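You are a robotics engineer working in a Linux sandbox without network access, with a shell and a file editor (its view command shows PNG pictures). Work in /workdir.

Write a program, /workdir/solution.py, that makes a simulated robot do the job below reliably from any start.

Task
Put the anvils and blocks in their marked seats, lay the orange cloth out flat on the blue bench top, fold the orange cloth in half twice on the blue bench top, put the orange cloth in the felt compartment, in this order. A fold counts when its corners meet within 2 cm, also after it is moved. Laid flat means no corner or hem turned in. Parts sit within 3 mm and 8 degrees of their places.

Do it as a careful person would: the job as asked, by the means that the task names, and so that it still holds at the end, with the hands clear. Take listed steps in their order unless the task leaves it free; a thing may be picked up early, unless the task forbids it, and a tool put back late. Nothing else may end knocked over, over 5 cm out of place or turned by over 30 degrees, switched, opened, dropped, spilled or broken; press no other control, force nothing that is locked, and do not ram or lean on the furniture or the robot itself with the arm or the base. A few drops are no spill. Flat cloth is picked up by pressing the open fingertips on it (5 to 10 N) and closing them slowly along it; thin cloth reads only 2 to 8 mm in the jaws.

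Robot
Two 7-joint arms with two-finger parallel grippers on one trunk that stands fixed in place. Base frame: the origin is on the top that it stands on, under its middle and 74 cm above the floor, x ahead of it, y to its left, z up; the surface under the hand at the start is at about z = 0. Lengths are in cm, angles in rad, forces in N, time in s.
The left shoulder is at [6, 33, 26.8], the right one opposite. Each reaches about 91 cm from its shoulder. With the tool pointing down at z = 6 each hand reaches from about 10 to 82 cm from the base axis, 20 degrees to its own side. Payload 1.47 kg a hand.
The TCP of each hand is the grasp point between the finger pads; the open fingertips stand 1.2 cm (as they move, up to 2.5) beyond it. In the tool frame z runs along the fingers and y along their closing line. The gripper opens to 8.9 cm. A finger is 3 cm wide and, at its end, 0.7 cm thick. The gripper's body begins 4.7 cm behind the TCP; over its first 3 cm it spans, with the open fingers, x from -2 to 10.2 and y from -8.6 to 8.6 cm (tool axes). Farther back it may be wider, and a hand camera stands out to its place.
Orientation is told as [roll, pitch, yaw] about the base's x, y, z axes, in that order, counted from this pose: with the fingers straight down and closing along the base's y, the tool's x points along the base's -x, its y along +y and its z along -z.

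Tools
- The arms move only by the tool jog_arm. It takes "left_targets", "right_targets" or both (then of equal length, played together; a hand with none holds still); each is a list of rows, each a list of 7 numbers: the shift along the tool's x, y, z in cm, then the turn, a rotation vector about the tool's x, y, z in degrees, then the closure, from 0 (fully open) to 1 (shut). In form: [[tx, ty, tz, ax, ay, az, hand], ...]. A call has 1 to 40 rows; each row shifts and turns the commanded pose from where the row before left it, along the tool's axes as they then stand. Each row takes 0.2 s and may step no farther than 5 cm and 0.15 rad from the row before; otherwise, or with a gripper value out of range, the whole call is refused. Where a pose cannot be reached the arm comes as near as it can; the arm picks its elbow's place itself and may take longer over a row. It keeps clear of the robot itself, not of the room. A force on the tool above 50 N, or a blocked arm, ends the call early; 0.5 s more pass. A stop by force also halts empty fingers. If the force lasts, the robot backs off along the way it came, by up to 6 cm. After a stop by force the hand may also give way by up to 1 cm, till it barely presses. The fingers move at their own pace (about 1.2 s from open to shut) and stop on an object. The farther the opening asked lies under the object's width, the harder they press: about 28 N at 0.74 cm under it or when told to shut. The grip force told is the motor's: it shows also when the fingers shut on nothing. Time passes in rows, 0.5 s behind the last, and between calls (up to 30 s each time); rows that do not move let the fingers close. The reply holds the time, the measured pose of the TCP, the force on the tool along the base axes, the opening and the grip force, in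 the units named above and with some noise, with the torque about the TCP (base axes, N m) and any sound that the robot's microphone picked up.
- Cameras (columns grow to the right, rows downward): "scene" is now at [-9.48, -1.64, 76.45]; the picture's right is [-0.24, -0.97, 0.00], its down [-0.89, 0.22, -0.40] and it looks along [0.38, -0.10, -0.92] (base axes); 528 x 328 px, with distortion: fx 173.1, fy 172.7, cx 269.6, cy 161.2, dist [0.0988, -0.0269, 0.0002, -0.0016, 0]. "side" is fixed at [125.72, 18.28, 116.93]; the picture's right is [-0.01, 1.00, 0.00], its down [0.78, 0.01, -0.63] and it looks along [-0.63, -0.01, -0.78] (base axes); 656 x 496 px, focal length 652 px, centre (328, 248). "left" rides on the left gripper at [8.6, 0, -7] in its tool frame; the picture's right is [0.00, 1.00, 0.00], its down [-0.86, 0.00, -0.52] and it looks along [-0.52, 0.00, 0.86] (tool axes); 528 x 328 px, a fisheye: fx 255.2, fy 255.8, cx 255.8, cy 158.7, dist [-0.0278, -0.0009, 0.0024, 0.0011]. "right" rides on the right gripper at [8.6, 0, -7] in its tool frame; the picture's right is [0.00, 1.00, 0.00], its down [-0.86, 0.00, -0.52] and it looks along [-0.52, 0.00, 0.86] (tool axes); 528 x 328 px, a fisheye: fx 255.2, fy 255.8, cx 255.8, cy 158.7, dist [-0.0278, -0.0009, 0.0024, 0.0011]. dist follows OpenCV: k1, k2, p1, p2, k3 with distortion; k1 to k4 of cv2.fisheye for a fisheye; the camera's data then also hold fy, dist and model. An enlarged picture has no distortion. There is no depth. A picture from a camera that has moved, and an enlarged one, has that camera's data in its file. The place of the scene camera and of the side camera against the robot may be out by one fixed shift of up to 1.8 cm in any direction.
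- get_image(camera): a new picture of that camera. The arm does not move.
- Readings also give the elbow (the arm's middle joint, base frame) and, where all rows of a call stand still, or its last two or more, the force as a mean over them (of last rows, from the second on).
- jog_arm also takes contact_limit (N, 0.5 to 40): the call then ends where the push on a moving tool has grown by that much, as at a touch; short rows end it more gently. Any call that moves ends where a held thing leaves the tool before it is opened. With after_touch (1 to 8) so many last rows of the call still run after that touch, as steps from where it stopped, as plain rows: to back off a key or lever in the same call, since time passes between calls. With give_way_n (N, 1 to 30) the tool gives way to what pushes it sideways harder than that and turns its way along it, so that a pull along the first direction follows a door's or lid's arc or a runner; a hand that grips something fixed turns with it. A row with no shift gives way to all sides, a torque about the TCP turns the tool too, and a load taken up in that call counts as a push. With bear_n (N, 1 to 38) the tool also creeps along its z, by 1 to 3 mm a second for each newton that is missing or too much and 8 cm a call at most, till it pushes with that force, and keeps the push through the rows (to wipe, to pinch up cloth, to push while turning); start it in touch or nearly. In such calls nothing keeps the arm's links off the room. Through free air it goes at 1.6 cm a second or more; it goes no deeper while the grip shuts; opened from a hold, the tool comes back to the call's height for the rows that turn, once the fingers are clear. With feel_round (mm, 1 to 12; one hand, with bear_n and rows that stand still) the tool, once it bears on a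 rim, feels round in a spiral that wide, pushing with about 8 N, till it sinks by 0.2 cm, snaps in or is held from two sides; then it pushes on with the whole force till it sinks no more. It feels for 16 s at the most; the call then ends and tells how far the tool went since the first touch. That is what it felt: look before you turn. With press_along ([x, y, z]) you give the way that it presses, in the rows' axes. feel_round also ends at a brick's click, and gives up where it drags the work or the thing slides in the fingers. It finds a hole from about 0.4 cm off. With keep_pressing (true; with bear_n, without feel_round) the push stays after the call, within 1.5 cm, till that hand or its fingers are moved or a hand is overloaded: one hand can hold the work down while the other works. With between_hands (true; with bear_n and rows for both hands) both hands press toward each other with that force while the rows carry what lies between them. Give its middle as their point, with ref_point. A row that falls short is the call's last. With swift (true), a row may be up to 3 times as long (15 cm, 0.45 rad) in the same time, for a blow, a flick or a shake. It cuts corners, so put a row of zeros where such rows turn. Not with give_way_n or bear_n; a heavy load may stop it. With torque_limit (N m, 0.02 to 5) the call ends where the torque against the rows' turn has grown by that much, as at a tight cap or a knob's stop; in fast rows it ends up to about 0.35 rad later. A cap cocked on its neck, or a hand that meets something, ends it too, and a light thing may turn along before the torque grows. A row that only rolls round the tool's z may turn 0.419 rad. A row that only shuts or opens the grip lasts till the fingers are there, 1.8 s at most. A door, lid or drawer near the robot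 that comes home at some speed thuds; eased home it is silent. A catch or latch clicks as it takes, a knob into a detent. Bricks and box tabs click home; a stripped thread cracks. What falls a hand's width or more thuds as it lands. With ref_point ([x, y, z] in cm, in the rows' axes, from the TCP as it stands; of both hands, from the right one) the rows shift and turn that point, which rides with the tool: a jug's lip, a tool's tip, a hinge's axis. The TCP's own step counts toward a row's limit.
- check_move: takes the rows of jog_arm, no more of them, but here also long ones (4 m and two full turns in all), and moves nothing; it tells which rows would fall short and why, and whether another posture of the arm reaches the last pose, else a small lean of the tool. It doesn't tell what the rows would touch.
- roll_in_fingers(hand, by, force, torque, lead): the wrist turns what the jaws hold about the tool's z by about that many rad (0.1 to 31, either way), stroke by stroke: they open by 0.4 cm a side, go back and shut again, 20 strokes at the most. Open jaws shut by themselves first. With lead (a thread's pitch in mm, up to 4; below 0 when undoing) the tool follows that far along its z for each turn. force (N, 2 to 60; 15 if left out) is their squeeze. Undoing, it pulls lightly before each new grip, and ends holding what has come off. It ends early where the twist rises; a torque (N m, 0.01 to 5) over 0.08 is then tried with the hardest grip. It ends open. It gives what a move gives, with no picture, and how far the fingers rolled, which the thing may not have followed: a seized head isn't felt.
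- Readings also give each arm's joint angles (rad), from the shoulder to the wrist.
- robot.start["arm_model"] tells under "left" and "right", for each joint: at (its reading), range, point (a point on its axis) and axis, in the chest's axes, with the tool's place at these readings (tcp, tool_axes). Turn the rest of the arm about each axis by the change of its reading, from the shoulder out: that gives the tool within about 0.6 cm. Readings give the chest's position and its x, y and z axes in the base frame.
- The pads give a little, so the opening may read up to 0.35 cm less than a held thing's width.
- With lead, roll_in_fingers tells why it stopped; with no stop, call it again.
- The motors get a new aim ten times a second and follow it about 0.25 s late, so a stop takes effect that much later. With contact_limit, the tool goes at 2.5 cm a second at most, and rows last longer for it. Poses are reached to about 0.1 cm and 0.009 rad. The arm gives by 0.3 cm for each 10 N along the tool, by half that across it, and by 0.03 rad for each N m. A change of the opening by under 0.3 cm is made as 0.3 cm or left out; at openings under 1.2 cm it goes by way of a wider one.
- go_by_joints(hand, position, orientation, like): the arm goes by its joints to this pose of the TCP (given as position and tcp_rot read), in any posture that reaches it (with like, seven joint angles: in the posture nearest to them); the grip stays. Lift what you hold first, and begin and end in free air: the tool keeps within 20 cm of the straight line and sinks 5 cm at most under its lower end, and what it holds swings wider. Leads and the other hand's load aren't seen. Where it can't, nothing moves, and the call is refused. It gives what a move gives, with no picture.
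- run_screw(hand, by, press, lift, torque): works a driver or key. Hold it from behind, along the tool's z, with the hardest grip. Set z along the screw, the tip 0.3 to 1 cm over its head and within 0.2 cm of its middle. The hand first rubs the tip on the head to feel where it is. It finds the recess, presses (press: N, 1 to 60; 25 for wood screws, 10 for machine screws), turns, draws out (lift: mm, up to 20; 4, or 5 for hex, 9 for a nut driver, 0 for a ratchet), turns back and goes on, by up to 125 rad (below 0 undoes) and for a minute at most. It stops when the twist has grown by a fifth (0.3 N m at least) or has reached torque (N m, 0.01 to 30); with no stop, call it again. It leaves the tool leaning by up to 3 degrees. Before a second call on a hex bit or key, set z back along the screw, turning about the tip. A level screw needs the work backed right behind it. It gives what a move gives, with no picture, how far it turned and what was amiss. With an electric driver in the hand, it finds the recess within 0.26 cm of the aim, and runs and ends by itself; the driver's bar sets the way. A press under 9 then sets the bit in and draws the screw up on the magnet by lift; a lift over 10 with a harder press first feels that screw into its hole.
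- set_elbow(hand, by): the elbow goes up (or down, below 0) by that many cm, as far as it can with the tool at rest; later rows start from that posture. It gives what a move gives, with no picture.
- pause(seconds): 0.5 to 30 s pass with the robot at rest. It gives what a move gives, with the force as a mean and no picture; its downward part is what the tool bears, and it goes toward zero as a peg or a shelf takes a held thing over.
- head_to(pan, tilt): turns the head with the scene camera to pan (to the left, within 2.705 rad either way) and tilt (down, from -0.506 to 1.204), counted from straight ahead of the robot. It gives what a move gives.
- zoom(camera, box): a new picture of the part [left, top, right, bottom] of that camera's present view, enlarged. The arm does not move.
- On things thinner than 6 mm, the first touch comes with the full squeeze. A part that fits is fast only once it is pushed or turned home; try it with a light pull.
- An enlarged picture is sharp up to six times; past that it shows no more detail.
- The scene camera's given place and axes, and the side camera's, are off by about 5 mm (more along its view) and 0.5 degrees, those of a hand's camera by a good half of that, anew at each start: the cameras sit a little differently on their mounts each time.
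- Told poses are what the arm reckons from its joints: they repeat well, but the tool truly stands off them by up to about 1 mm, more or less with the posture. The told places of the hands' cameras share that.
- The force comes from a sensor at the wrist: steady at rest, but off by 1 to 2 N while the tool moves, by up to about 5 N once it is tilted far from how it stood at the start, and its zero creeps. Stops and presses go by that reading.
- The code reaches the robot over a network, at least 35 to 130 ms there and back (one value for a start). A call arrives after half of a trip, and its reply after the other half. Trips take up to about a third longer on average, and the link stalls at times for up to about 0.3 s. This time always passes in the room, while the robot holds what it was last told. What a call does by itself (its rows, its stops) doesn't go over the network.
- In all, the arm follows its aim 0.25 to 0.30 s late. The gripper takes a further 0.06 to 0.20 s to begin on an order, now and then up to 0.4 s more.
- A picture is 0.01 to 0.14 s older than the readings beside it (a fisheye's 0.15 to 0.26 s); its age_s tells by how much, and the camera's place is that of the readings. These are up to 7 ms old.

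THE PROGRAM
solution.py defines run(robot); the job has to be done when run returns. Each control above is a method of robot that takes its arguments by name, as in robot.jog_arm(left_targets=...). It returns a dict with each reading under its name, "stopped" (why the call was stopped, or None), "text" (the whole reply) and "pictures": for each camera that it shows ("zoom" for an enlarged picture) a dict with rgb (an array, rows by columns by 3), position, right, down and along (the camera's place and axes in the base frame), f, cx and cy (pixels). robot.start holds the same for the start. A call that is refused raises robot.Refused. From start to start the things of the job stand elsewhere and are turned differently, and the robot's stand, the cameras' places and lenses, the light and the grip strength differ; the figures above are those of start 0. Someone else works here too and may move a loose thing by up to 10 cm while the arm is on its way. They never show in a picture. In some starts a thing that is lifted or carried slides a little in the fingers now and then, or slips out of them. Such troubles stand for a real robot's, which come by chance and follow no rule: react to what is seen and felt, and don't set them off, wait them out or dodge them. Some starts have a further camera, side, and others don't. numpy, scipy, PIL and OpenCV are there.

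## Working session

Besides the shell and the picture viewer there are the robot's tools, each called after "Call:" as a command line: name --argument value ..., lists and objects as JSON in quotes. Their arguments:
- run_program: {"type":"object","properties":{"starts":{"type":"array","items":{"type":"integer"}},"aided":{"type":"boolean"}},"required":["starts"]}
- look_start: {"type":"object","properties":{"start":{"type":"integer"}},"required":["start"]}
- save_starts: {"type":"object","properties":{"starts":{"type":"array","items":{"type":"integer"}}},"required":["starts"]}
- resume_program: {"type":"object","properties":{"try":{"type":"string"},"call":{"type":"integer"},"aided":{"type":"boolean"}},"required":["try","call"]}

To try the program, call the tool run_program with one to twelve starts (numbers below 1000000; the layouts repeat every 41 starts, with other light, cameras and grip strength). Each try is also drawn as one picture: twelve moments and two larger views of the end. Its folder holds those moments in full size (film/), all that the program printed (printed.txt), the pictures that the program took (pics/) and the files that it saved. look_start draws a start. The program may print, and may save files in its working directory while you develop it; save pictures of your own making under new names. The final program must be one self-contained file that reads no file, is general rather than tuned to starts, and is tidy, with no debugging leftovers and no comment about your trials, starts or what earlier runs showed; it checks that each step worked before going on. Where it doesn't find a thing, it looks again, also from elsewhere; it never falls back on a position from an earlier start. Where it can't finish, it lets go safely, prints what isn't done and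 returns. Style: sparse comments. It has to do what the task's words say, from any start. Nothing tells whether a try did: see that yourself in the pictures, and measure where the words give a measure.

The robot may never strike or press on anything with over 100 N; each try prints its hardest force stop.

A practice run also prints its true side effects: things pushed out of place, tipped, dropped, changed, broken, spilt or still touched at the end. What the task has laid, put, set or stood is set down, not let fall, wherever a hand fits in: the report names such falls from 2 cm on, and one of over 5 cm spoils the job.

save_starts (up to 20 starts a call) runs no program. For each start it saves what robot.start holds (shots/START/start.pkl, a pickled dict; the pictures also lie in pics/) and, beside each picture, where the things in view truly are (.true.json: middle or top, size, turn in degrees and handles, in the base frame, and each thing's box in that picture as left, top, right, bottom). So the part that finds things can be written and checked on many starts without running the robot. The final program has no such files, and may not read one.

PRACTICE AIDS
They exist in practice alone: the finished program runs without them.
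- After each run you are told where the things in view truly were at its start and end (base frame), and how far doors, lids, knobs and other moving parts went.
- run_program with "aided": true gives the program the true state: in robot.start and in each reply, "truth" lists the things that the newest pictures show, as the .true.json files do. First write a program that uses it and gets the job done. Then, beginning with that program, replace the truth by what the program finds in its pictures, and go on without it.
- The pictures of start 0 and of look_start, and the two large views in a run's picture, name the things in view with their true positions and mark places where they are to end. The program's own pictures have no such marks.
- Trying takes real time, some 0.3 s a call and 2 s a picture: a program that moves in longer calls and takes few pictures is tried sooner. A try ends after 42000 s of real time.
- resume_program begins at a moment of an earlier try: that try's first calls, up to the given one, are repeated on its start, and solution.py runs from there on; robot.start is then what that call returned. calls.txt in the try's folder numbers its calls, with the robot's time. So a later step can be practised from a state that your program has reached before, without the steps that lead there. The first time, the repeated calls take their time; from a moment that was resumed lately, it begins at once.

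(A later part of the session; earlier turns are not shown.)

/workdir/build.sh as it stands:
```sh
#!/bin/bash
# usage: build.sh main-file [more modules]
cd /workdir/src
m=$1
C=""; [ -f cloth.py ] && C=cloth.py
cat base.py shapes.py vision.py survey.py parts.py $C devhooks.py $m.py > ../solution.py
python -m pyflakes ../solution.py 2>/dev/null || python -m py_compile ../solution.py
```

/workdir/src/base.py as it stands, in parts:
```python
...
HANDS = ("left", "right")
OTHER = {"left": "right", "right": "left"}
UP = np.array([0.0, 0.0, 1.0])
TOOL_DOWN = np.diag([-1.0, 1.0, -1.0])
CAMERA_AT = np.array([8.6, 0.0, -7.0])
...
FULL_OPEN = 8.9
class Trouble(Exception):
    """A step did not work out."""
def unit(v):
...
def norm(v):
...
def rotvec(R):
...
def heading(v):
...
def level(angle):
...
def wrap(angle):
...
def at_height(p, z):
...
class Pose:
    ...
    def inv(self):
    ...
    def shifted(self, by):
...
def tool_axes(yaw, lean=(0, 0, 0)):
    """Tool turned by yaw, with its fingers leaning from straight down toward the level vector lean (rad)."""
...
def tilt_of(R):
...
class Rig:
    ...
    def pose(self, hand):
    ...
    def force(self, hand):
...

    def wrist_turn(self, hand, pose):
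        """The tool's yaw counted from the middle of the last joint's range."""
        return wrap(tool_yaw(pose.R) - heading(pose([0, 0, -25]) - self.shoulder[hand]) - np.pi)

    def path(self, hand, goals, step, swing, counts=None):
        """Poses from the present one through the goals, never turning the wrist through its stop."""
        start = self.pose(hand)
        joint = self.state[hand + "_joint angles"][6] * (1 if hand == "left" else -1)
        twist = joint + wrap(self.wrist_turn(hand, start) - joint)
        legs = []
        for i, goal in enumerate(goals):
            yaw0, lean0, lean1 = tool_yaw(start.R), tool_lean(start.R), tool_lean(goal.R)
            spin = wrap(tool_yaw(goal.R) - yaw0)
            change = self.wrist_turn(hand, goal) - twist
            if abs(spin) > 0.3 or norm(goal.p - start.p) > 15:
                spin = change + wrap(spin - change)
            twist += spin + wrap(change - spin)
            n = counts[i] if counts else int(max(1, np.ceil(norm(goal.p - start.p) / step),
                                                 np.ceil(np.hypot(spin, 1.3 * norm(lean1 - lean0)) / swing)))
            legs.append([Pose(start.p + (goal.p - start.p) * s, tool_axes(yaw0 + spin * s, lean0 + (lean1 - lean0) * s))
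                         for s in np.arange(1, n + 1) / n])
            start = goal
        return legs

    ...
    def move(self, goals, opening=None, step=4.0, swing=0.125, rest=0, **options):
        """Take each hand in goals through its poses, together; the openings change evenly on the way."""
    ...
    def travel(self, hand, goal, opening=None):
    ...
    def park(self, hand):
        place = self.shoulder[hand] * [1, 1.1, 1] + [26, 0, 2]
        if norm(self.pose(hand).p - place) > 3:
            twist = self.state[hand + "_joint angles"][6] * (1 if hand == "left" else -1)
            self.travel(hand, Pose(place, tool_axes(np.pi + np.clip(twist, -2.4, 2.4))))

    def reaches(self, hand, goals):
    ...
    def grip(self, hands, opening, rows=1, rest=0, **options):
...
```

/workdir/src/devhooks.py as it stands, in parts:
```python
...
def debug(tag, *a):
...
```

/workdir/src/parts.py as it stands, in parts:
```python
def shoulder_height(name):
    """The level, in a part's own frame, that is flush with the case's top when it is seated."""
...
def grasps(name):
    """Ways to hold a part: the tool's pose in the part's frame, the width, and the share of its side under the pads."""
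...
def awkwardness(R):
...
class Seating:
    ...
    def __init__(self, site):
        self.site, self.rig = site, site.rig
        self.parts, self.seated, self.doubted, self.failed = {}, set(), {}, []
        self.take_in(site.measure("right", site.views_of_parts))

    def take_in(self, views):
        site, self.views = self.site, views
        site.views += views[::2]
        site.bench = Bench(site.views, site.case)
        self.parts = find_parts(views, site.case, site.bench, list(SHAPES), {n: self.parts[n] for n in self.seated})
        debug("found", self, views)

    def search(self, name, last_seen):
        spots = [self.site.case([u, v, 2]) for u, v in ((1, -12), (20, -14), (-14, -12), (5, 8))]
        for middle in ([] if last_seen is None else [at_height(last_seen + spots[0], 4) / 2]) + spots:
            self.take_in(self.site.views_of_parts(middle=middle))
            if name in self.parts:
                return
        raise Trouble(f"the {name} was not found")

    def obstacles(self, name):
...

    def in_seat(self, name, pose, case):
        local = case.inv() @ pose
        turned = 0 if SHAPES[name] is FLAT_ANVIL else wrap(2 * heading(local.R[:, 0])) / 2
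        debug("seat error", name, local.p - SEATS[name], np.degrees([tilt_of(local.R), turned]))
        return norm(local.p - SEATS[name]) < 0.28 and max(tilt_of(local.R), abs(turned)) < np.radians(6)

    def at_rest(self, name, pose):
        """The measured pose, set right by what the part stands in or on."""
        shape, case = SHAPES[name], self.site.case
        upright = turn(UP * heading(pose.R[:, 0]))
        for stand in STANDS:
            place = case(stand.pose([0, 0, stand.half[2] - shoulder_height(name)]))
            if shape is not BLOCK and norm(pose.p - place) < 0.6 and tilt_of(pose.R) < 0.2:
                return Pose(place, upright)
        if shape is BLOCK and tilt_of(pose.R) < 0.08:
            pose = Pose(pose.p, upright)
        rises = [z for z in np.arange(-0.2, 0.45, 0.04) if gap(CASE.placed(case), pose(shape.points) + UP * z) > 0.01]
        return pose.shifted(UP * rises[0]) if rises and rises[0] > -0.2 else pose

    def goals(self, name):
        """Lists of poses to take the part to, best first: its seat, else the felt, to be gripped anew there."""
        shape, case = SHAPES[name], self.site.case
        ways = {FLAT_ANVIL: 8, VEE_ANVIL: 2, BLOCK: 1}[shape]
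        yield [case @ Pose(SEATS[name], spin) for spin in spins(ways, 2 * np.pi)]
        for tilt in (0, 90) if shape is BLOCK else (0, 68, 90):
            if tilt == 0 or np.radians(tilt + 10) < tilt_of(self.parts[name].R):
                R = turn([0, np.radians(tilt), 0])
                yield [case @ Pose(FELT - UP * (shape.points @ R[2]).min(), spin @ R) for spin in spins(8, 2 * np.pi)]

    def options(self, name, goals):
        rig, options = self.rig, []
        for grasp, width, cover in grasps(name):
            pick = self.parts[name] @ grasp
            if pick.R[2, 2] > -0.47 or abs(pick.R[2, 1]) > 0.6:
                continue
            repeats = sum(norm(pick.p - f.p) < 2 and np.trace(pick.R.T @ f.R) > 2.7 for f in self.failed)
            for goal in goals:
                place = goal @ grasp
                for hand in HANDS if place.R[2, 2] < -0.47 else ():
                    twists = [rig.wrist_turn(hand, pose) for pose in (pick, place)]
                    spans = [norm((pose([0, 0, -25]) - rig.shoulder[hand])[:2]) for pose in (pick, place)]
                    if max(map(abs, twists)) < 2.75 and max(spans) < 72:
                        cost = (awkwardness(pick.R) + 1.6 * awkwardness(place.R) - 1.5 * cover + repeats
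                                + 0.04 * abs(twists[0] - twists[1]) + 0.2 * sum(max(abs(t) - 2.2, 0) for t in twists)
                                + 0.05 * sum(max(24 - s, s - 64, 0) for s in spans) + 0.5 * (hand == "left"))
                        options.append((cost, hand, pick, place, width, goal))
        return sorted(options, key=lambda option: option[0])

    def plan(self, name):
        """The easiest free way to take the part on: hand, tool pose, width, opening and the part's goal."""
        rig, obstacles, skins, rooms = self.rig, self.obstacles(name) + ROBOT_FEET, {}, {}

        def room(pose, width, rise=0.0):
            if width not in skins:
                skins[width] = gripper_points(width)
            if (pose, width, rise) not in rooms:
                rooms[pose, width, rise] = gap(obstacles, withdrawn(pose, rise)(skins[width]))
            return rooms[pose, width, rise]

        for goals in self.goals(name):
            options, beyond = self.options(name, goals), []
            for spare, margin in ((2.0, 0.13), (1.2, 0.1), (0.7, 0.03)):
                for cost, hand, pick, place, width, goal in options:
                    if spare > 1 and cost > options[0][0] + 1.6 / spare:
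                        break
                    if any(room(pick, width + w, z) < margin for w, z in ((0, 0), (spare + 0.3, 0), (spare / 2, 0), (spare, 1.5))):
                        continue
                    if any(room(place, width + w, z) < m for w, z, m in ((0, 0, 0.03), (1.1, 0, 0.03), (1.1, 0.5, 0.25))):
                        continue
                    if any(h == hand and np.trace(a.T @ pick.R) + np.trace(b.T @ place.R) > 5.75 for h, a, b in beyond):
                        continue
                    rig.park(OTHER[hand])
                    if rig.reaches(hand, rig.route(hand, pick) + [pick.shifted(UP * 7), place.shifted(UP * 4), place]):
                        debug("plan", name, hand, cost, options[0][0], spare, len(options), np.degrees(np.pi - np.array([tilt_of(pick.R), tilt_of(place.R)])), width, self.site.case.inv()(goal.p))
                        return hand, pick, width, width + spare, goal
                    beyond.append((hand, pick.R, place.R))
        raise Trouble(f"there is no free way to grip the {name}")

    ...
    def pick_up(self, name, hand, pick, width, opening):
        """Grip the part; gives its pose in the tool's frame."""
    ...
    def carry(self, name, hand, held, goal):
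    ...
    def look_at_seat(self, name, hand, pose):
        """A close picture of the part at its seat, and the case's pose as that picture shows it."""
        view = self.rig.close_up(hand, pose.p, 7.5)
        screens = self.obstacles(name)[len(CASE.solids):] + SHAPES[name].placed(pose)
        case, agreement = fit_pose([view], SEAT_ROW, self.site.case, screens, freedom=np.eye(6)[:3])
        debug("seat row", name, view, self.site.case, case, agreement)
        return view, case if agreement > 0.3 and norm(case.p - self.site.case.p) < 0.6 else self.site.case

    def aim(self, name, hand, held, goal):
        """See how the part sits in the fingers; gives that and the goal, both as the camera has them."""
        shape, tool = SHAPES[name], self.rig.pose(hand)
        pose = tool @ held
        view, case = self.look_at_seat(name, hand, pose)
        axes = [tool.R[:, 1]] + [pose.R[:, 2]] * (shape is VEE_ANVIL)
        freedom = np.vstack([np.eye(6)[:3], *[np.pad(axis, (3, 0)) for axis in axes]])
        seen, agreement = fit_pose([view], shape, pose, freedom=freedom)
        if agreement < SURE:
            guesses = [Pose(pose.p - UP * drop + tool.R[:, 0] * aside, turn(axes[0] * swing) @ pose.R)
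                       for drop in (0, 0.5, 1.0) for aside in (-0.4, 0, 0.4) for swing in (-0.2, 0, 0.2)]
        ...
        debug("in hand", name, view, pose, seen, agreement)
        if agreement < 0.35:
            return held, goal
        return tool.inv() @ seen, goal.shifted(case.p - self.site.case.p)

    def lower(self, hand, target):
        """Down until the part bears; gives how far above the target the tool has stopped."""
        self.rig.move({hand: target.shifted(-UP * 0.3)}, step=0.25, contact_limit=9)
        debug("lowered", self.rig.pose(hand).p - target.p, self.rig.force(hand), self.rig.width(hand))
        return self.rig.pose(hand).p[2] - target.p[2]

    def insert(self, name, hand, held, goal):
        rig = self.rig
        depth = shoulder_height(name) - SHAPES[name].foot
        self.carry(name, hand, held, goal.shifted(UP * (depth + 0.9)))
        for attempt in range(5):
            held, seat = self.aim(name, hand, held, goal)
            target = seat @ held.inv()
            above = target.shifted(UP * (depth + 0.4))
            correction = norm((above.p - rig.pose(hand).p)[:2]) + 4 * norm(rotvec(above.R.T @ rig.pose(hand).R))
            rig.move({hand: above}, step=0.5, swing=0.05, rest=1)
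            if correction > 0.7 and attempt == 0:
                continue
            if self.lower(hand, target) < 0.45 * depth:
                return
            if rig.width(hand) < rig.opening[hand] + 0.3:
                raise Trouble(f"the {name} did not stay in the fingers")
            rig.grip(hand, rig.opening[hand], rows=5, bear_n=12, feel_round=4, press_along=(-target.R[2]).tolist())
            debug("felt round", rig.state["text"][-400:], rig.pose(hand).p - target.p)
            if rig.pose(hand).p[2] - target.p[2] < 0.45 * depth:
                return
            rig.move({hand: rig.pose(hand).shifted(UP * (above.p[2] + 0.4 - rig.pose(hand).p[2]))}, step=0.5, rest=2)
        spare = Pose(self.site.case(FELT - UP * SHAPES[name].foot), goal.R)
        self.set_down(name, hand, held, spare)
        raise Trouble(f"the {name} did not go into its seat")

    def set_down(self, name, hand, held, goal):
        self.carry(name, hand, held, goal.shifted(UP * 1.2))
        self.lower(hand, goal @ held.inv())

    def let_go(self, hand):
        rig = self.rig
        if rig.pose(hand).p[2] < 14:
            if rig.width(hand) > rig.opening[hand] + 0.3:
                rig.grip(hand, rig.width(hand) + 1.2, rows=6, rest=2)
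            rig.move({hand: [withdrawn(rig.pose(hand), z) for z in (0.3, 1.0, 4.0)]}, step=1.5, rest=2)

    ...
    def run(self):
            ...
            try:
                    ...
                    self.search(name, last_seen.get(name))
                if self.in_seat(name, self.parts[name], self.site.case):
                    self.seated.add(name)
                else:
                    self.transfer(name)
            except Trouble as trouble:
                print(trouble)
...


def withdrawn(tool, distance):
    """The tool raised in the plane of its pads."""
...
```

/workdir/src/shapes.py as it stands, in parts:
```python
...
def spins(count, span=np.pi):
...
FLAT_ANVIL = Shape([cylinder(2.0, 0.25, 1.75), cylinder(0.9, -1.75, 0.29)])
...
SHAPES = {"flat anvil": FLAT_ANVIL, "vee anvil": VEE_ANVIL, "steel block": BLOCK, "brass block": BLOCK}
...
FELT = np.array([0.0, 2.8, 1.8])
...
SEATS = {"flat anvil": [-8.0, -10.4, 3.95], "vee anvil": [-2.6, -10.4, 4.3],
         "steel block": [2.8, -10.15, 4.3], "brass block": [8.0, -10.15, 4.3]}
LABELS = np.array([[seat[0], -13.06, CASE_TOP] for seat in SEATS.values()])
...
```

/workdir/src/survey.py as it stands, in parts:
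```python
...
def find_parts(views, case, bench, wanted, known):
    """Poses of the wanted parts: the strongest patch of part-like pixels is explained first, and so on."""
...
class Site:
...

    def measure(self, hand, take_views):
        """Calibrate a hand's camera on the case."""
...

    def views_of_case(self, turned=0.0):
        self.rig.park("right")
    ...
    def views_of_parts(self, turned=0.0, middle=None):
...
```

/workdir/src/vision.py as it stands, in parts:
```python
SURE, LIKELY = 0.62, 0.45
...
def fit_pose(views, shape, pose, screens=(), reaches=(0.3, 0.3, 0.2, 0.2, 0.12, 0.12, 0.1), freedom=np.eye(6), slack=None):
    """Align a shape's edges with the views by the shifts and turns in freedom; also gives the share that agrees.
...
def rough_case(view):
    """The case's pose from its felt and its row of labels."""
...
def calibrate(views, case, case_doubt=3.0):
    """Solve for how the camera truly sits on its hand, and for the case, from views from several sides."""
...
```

```bash
cd /workdir; python - <<'E'
p='src/base.py'; s=open(p).read()
s=s.replace('''        place = self.shoulder[hand] * [1, 1.1, 1] + [26, 0, 2]
        if norm(self.pose(hand).p - place) > 3:
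            twist = self.state[hand + "_joint angles"][6] * (1 if hand == "left" else -1)
            self.travel(hand, Pose(place, tool_axes(np.pi + np.clip(twist, -2.4, 2.4))))
''','''        outward = 0.7 * SIDE[hand]
        place = self.shoulder[hand] + 30 * level(outward) + 2 * UP
        if norm(self.pose(hand).p - place) > 3:
            self.travel(hand, Pose(place, tool_axes(outward + np.pi + np.clip(self.last_joint(hand), -2.4, 2.4))))
''')
s=s.replace('''        joint = self.state[hand + "_joint angles"][6] * (1 if hand == "left" else -1)
        twist = joint + wrap(self.wrist_turn(hand, start) - joint)
''','''        twist = self.last_joint(hand) + wrap(self.wrist_turn(hand, start) - self.last_joint(hand))
''')
s=s.replace('''    def wrist_turn(self''','''    def last_joint(self, hand):
        return self.state[hand + "_joint angles"][6] * SIDE[hand]

    def wrist_turn(self''')
s=s.replace('OTHER = {"left": "right", "right": "left"}\n','OTHER = {"left": "right", "right": "left"}\nSIDE = {"left": 1, "right": -1}\n')
open(p,'w').write(s)

p='src/survey.py'; s=open(p).read()
a=s.index('    def measure'); b=s.index('    def views_of_case')
s=s[:a]+'''    def refit(self, hand, views):
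        """Take the camera's calibration and the case's place from the views, if they show enough of the case."""
        for guess in (self.case, rough_case(views[0])):
            mount, case, agreement = calibrate(views, guess or self.case)
            debug("calibrated", hand, mount.p, np.degrees(rotvec(mount.R)), case.p, np.degrees(heading(case.R[:, 0])), agreement)
            if agreement > 0.4:
                self.rig.mount[hand], self.case = mount, case
                return True
            for view in views:
                view.pose = view.told @ self.rig.mount[hand]
        return False

    def measure(self, hand, take_views):
        for turned in (0.0, 0.25, -0.25):
            views = take_views(turned)
            if self.refit(hand, views):
                return views
        raise Trouble(f"the {hand} camera could not be calibrated")

'''+s[b:]
open(p,'w').write(s)

p='src/shapes.py'; s=open(p).read()
s=s.replace('[2.8, -10.15, 4.3]','[2.8, -10.15, 4.4]').replace('[8.0, -10.15, 4.3]','[8.0, -10.15, 4.4]')
open(p,'w').write(s)

p='src/parts.py'; s=open(p).read()
s=s.replace('''        self.parts, self.seated, self.doubted, self.failed = {}, set(), {}, []''','''        self.parts, self.seated, self.doubted, self.failed = {}, {}, {}, []''')
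s=s.replace('''        self.parts = find_parts(views, site.case, site.bench, list(SHAPES), {n: self.parts[n] for n in self.seated})
''','''        seated = {name: site.case @ pose for name, pose in self.seated.items()}
        self.parts = find_parts(views, site.case, site.bench, list(SHAPES), seated)
''')
s=s.replace('''            self.take_in(self.site.views_of_parts(middle=middle))
''','''            views = self.site.views_of_parts(middle=middle)
            self.site.refit("right", views)
            self.take_in(views)
''')
a=s.index('    def in_seat'); b=s.index('    def at_rest')
s=s[:a]+'''    def note_if_seated(self, name, pose, case):
        local = case.inv() @ pose
        turned = 0 if SHAPES[name] is FLAT_ANVIL else wrap(2 * heading(local.R[:, 0])) / 2
        debug("seat error", name, local.p - SEATS[name], np.degrees([tilt_of(local.R), turned]))
        if norm(local.p - SEATS[name]) < 0.26 and max(tilt_of(local.R), abs(turned)) < np.radians(5):
            self.seated[name] = local
        return name in self.seated

'''+s[b:]
a=s.index('    def options'); b=s.index('    def plan')
s=s[:a]+'''    def options(self, name, goals):
        rig, holds, options = self.rig, [], []
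        for grasp, width, cover in grasps(name):
            pick = self.parts[name] @ grasp
            if max(pick.R[2, 2], (goals[0].R @ grasp.R)[2, 2]) < -0.47 and abs(pick.R[2, 1]) < 0.6:
                repeats = sum(norm(pick.p - f.p) < 2 and np.trace(pick.R.T @ f.R) > 2.7 for f in self.failed)
                cost = awkwardness(pick.R) + 1.6 * awkwardness(goals[0].R @ grasp.R) - 1.5 * cover + repeats
                holds.append((cost, grasp, pick, width))
        for cost, grasp, pick, width in sorted(holds, key=lambda hold: hold[0])[:1000]:
            for goal, hand in product(goals, HANDS):
                place = goal @ grasp
                twists = [rig.wrist_turn(hand, pose) for pose in (pick, place)]
                spans = [norm((pose([0, 0, -25]) - rig.shoulder[hand])[:2]) for pose in (pick, place)]
                if max(map(abs, twists)) < 2.75 and 13 < min(spans) and max(spans) < 72:
                    strain = (0.04 * abs(twists[0] - twists[1]) + 0.2 * sum(max(abs(t) - 2.2, 0) for t in twists)
                              + 0.05 * sum(max(24 - s, s - 64, 0) for s in spans) + 0.5 * (hand == "left"))
                    options.append((cost + strain, hand, pick, place, width, goal))
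        return sorted(options, key=lambda option: option[0])

'''+s[b:]
s=s.replace("FLAT_ANVIL: 8, VEE","FLAT_ANVIL: 6, VEE")
s=s.replace('''screens, freedom=np.eye(6)[:3])''','''screens, freedom=np.eye(6)[[0, 1, 2, 5]])''')
s=s.replace('''        return view, case if agreement > 0.3 and norm(case.p - self.site.case.p) < 0.6 else self.site.case
''','''        return view, case if agreement > 0.55 else None
''')
s=s.replace('''        view, case = self.look_at_seat(name, hand, pose)
        axes''','''        view, case = self.look_at_seat(name, hand, pose)
        if case is None:
            return held, None
        axes''')
s=s.replace('''        return tool.inv() @ seen, goal.shifted(case.p - self.site.case.p)
''','''        return tool.inv() @ seen, case @ self.site.case.inv() @ goal
''')
a=s.index('    def lower'); b=s.index('    def set_down')
s=s[:a]+'''    def lower(self, hand, target):
        """Straight down until the part bears; gives how far above the target the tool has stopped."""
        here = self.rig.pose(hand)
        self.rig.move({hand: Pose(at_height(here.p, target.p[2] - 0.25), here.R)}, step=0.25, contact_limit=10)
        debug("lowered", self.rig.pose(hand).p - target.p, self.rig.force(hand), self.rig.width(hand))
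        return self.rig.pose(hand).p[2] - target.p[2]

    def ease_in(self, hand, radius):
        """Small circles under a light push, so that the seat's chamfer guides the part in."""
        here = self.rig.pose(hand)
        circles = [here.shifted(level(4 * np.pi * s) * radius - UP * 0.4 * min(2 * s, 1)) for s in np.arange(1, 17) / 16]
        self.rig.move({hand: circles + [here.shifted(-UP * 0.4)]}, rest=2)
        debug("eased", self.rig.pose(hand).p - here.p, self.rig.force(hand))

    def insert(self, name, hand, held, goal):
        rig = self.rig
        depth = shoulder_height(name) - SHAPES[name].foot
        self.carry(name, hand, held, goal.shifted(UP * (depth + 0.9)))
        for attempt in range(3):
            held, seat = self.aim(name, hand, held, goal)
            if seat is None:
                break
            target = seat @ held.inv()
            above = target.shifted(UP * (depth + 0.4))
            correction = norm((above.p - rig.pose(hand).p)[:2]) + 4 * norm(rotvec(above.R.T @ rig.pose(hand).R))
            rig.move({hand: above}, step=0.5, swing=0.05, rest=3)
            if correction > 0.7 and attempt == 0:
                continue
            left = self.lower(hand, target)
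            for radius in (0.14, 0.24):
                if left > 0.3:
                    self.ease_in(hand, radius)
                    left = self.lower(hand, target)
            if not self.holds(hand):
                raise Trouble(f"the {name} did not stay in the fingers")
            if left < 0.45 * depth:
                return
            rig.move({hand: rig.pose(hand).shifted(UP * (depth + 0.8 - left))}, step=0.5, rest=2)
        self.set_down(name, hand, held, Pose(self.free_felt(name) - UP * SHAPES[name].foot, goal.R))
        self.let_go(hand)
        raise Trouble(f"the {name} did not go into its seat")

'''+s[b:]
s=s.replace('''    def goals(self, name):''','''    def free_felt(self, name):
        spots = self.site.case(FELT + np.array([[0, 0, 0], [5, 0, 0], [-5, 0, 0], [0, 5, 0]]))
        return max(spots, key=lambda spot: min([7] + [norm(p.p - spot) for n, p in self.parts.items() if n != name]))

    def goals(self, name):''')
s=s.replace('''                yield [case @ Pose(FELT - UP * (shape.points @ R[2]).min(), spin @ R) for spin in spins(8, 2 * np.pi)]
''','''                yield [Pose(self.free_felt(name) - UP * (shape.points @ R[2]).min(), spin @ R) for spin in spins(8, 2 * np.pi)]
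''')
a=s.index('    def let_go'); b=s.index('    def run')
s=s[:a]+'''    def holds(self, hand):
        return self.rig.width(hand) > self.rig.opening[hand] + 0.4

    def let_go(self, hand):
        rig = self.rig
        if self.holds(hand):
            rig.grip(hand, rig.width(hand) + 1.2, rows=6, rest=2)
        rig.move({hand: [withdrawn(rig.pose(hand), z) for z in (0.3, 1.0, 4.0)]}, step=1.5, rest=2)

    def transfer(self, name):
        rig = self.rig
        self.parts[name] = self.at_rest(name, self.parts[name])
        hand, pick, width, opening, goal = self.plan(name)
        final = norm(goal.p - self.site.case(SEATS[name])) < 1
        try:
            held = self.pick_up(name, hand, pick, width, opening)
            (self.insert if final else self.set_down)(name, hand, held, goal)
        except Trouble:
            if self.holds(hand):
                rig.move({hand: Pose(at_height(rig.pose(hand).p, 2), rig.pose(hand).R)}, step=0.4, contact_limit=5)
            raise
        finally:
            self.let_go(hand)
        self.failed.pop()
        self.parts[name] = goal
        if final:
            rig.grip(hand, FULL_OPEN - 1)
            self.check_seat(name, hand, goal)

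    def check_seat(self, name, hand, goal):
        """One picture tells little about distance, so a small miss along the line of sight is let pass."""
        view, case = self.look_at_seat(name, hand, goal)
        if case:
            goal = case @ self.site.case.inv() @ goal
            seen, agreement = fit_pose([view], SHAPES[name], goal, self.obstacles(name))
            debug("seated", name, view, goal, seen, agreement)
            sight = unit(goal.p - view.pose.p)
            if agreement > SURE:
                self.note_if_seated(name, seen.shifted(sight * np.clip((goal.p - seen.p) @ sight, -0.4, 0.4)), case)

'''+s[b:]
s=s.replace('''                if self.in_seat(name, self.parts[name], self.site.case):
                    self.seated.add(name)
                else:
                    self.transfer(name)
''','''                if not self.note_if_seated(name, self.parts[name], self.site.case):
                    self.transfer(name)
''')
open(p,'w').write(s)
p='src/base.py'; s=open(p).read()
s='from itertools import product\n\n'+s
open(p,'w').write(s)
E
./build.sh run_parts; grep -h "confirm:" runs/007_start*/log.txt | sed 's/.*turn \[[^]]*\] //' | awk '{print $1}' | sort -n | head -8 | tr '\n' ' '; echo; for s in 7 9 11 12 13 15 22; do grep -h "seat row:" runs/007_start$s/log.txt | awk '{print $NF}'; done | sort -n | head -8 | tr '\n' ' '; echo; for s in 7 9 11 12 13 15 22; do grep -A1 -h "seated:" runs/007_start$s/log.txt | grep "seat error" | sed 's/.*seat error: //'; done | tr -s ' ' | paste - - ; du -sh runs; cat src/exp1.py | head -50
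```

```text
0.46 0.65 0.72 0.73 0.75 0.79 0.80 0.81 
0.80 0.82 0.82 0.84 0.85 0.85 0.86 0.86 
flat anvil [ 0.07 0.19 -0.27] [0.23 0. ]	vee anvil [ 0.05 -0.05 0.05] [1.27 0.27]
steel block [ 0.06 0.08 -0.06] [ 0.63 -0.27]	brass block [-0.03 0.08 0.01] [ 0.64 -0.54]
flat anvil [0.05 0.03 0.02] [0.33 0. ]	vee anvil [ 0.07 -0.05 0.05] [1.03 0.2 ]
steel block [ 0.05 0.09 -0.08] [ 0.48 -0.39]	brass block [ 0.02 0.12 -0.15] [ 0.54 -0.31]
flat anvil [0.07 0.05 0.05] [0.55 0. ]	vee anvil [ 0. -0.03 0.08] [0.63 0.03]
steel block [ 0.04 -0.03 0.17] [ 0.58 -0.12]	brass block [-0.02 0.03 0.03] [ 0.88 -0.41]
flat anvil [-0.04 -0.03 -0.01] [2.69 0. ]	vee anvil [ 0.02 -0.05 0.17] [ 1.53 -1.31]
steel block [0.07 0.02 0.16] [0.78 0.04]	brass block [ 0. 0.12 -0.13] [ 0.56 -0.25]
flat anvil [ 0. 0.22 -0.29] [0.08 0. ]	vee anvil [ 0.03 -0.03 0.1 ] [0.7 0.77]
steel block [0.06 0.01 0.2 ] [4.64 0.23]	brass block [ 0.01 0.12 -0.12] [ 0.53 -0.49]
flat anvil [-0.04 0. -0.35] [1.66 0. ]	vee anvil [ 0.04 -0.1 0.21] [ 2.1 -0.59]
steel block [ 0.01 0.04 -0.01] [ 0.27 -0.18]	brass block [-0.02 0.04 -0.04] [ 0.46 -0.1 ]
flat anvil [ 0.07 -0.05 0. ] [1.31 0. ]	vee anvil [ 0.04 -0.07 0.06] [ 0.75 -0.11]
steel block [ 0.05 0.08 -0.05] [0.59 0. ]	brass block [ 0.06 0.13 -0.13] [ 0.88 -0.23]
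2.5G	runs
import time
np.set_printoptions(precision=3,suppress=True,linewidth=200)
def T(rig,name):
    return [t for t in rig.state['truth'] if t['name']==name][0]
def run(robot):
    rig=Rig(robot); t0=time.time()
    def show(tag,h,r=None):
        s=rig.state
        extra=[l for l in s['text'].split('\n') if not l.startswith(('left_','right_','chest','head','time'))]
        print(tag,round(time.time()-t0),s['time'],s[h+'_position'],s[h+'_tcp_rot'],s[h+'_ft_force'],s[h+'_width'],s[h+'_finger_force'],s[h+'_joint angles'],s['stopped'],extra)
    c=np.array(T(rig,'orange cloth')['own_corners']); cen=np.array(T(rig,'orange cloth')['centre'])
    h='left'
    G=Pose([40,45,6],tool_axes(np.radians(150)))
    r=robot.check_move(left_targets=rig.rows(rig.pose(h),sum(rig.path(h,[G,Pose([90,45,6],G.R)],30,1.),[]),[5]*40)); print(r)
    r=robot.check_move(left_targets=rig.rows(rig.pose(h),sum(rig.path(h,[G],30,1.),[]),[5]*40)); print({k:v for k,v in r.items() if k!='truth'})
    rig.move({h:G}); show('go',h)
    print(list(rig.state))
    for i in range(3):
        rig.grip(h,8.9); show('still',h)
    for w in (8.9,4,0):
        rig.grip(h,w); show('grip',h)
        rig.move({h:Pose([40,45,tip_reach(w)+.5],G.R)});show('near',h)
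        rig.move({h:Pose([40,45,0],G.R)},step=.15,contact_limit=3); show(f'touch {w} {tip_reach(w):.2f}',h)
        rig.grip(h,w,rows=3); show('still',h)
        rig.move({h:Pose([40,45,4],G.R)})
    rig.move({h:Pose([40,45,14],G.R)})
    d=unit(at_height(cen-c[3],0))
    R=tool_axes(heading(d)+np.pi/2)
    p=at_height(c[3]+d*1.5,0)
    rig.move({h:[tips_at(p+UP*12,R,5),tips_at(p+UP*3,R,5)]},opening=5); show('above',h)
    rig.close_up(h,p,6)
    rig.move({h:tips_at(p-UP*.5,R,5)},step=.3,contact_limit=4); show('touch',h)
    rig.grip(h,0,rows=10,rest=3,bear_n=6); show('pinch',h)
    rig.close_up(h,p,6)
    rig.move({h:tips_at(p+UP*10,R)},step=2); show('lift',h)
    rig.close_up(h,p+UP*10,6)
    rig.move({h:tips_at([48,22,52],R)},step=3); show('lift',h)
    rig.picture('side'); print(T(rig,'orange cloth'))
    rig.picture('scene'); rig.picture('left')
    rig.move({'right':camera_pose([48,22,27],45,np.radians(75),np.radians(80))}); show('r','right')
    for k in range(4):
        rig.close_up('right',[48,22,27],30); print(T(rig,'orange cloth'))
        rig.move({h:tips_at([48,22,52],tool_axes(heading(d)+np.pi/2+(k+1)*.6))}); show('turn',h)
    rig.picture('side'); print(T(rig,'orange cloth'))
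```

```bash
cd /workdir; for s in 0 2 3 4; do rm -rf runs/007_start$s/pics; ls runs/007_start$s/d*.pkl | tail -n +25 | xargs rm -f; done; df -h . | tail -1; ls runs | grep -v "^00[67]"; ls runs/00[1-5]*/pics | head -60 | grep png | tr '\n' ' '
```

```text
/dev/vda        252G  2.6G   79G   4% /
002_start1
004_start0
005_start0
005_start3
005_start4
000_left.png 000_right.png 000_scene.png 000_side.png 000_left.png 000_right.png 000_scene.png 000_side.png 002_right.png 003_zoom.png 004_zoom.png 005_zoom.png 007_right.png 008_zoom.png 009_zoom.png 011_zoom.png 013_left.png 014_zoom.png 015_zoom.png 016_zoom.png 017_side.png 000_left.png 000_right.png 000_scene.png 000_side.png 029_left.png 030_zoom.png 
```

```bash
cd /workdir; ls runs/005_start0/pics/*.png | tr '\n' ' '; python mont.py 4 330 $(for s in 0 3 4; do ls runs/005_start$s/pics/*zoom.png | sed -n '1p;3p;4p;6p'; done)
```

```text
runs/005_start0/pics/000_left.png runs/005_start0/pics/000_right.png runs/005_start0/pics/000_scene.png runs/005_start0/pics/000_side.png runs/005_start0/pics/029_left.png runs/005_start0/pics/030_zoom.png runs/005_start0/pics/034_zoom.png runs/005_start0/pics/036_zoom.png runs/005_start0/pics/039_side.png runs/005_start0/pics/040_scene.png runs/005_start0/pics/041_left.png runs/005_start0/pics/045_right.png runs/005_start0/pics/046_zoom.png runs/005_start0/pics/048_zoom.png runs/005_start0/pics/050_zoom.png runs/005_start0/pics/053_zoom.png runs/005_start0/pics/055_side.png 
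```

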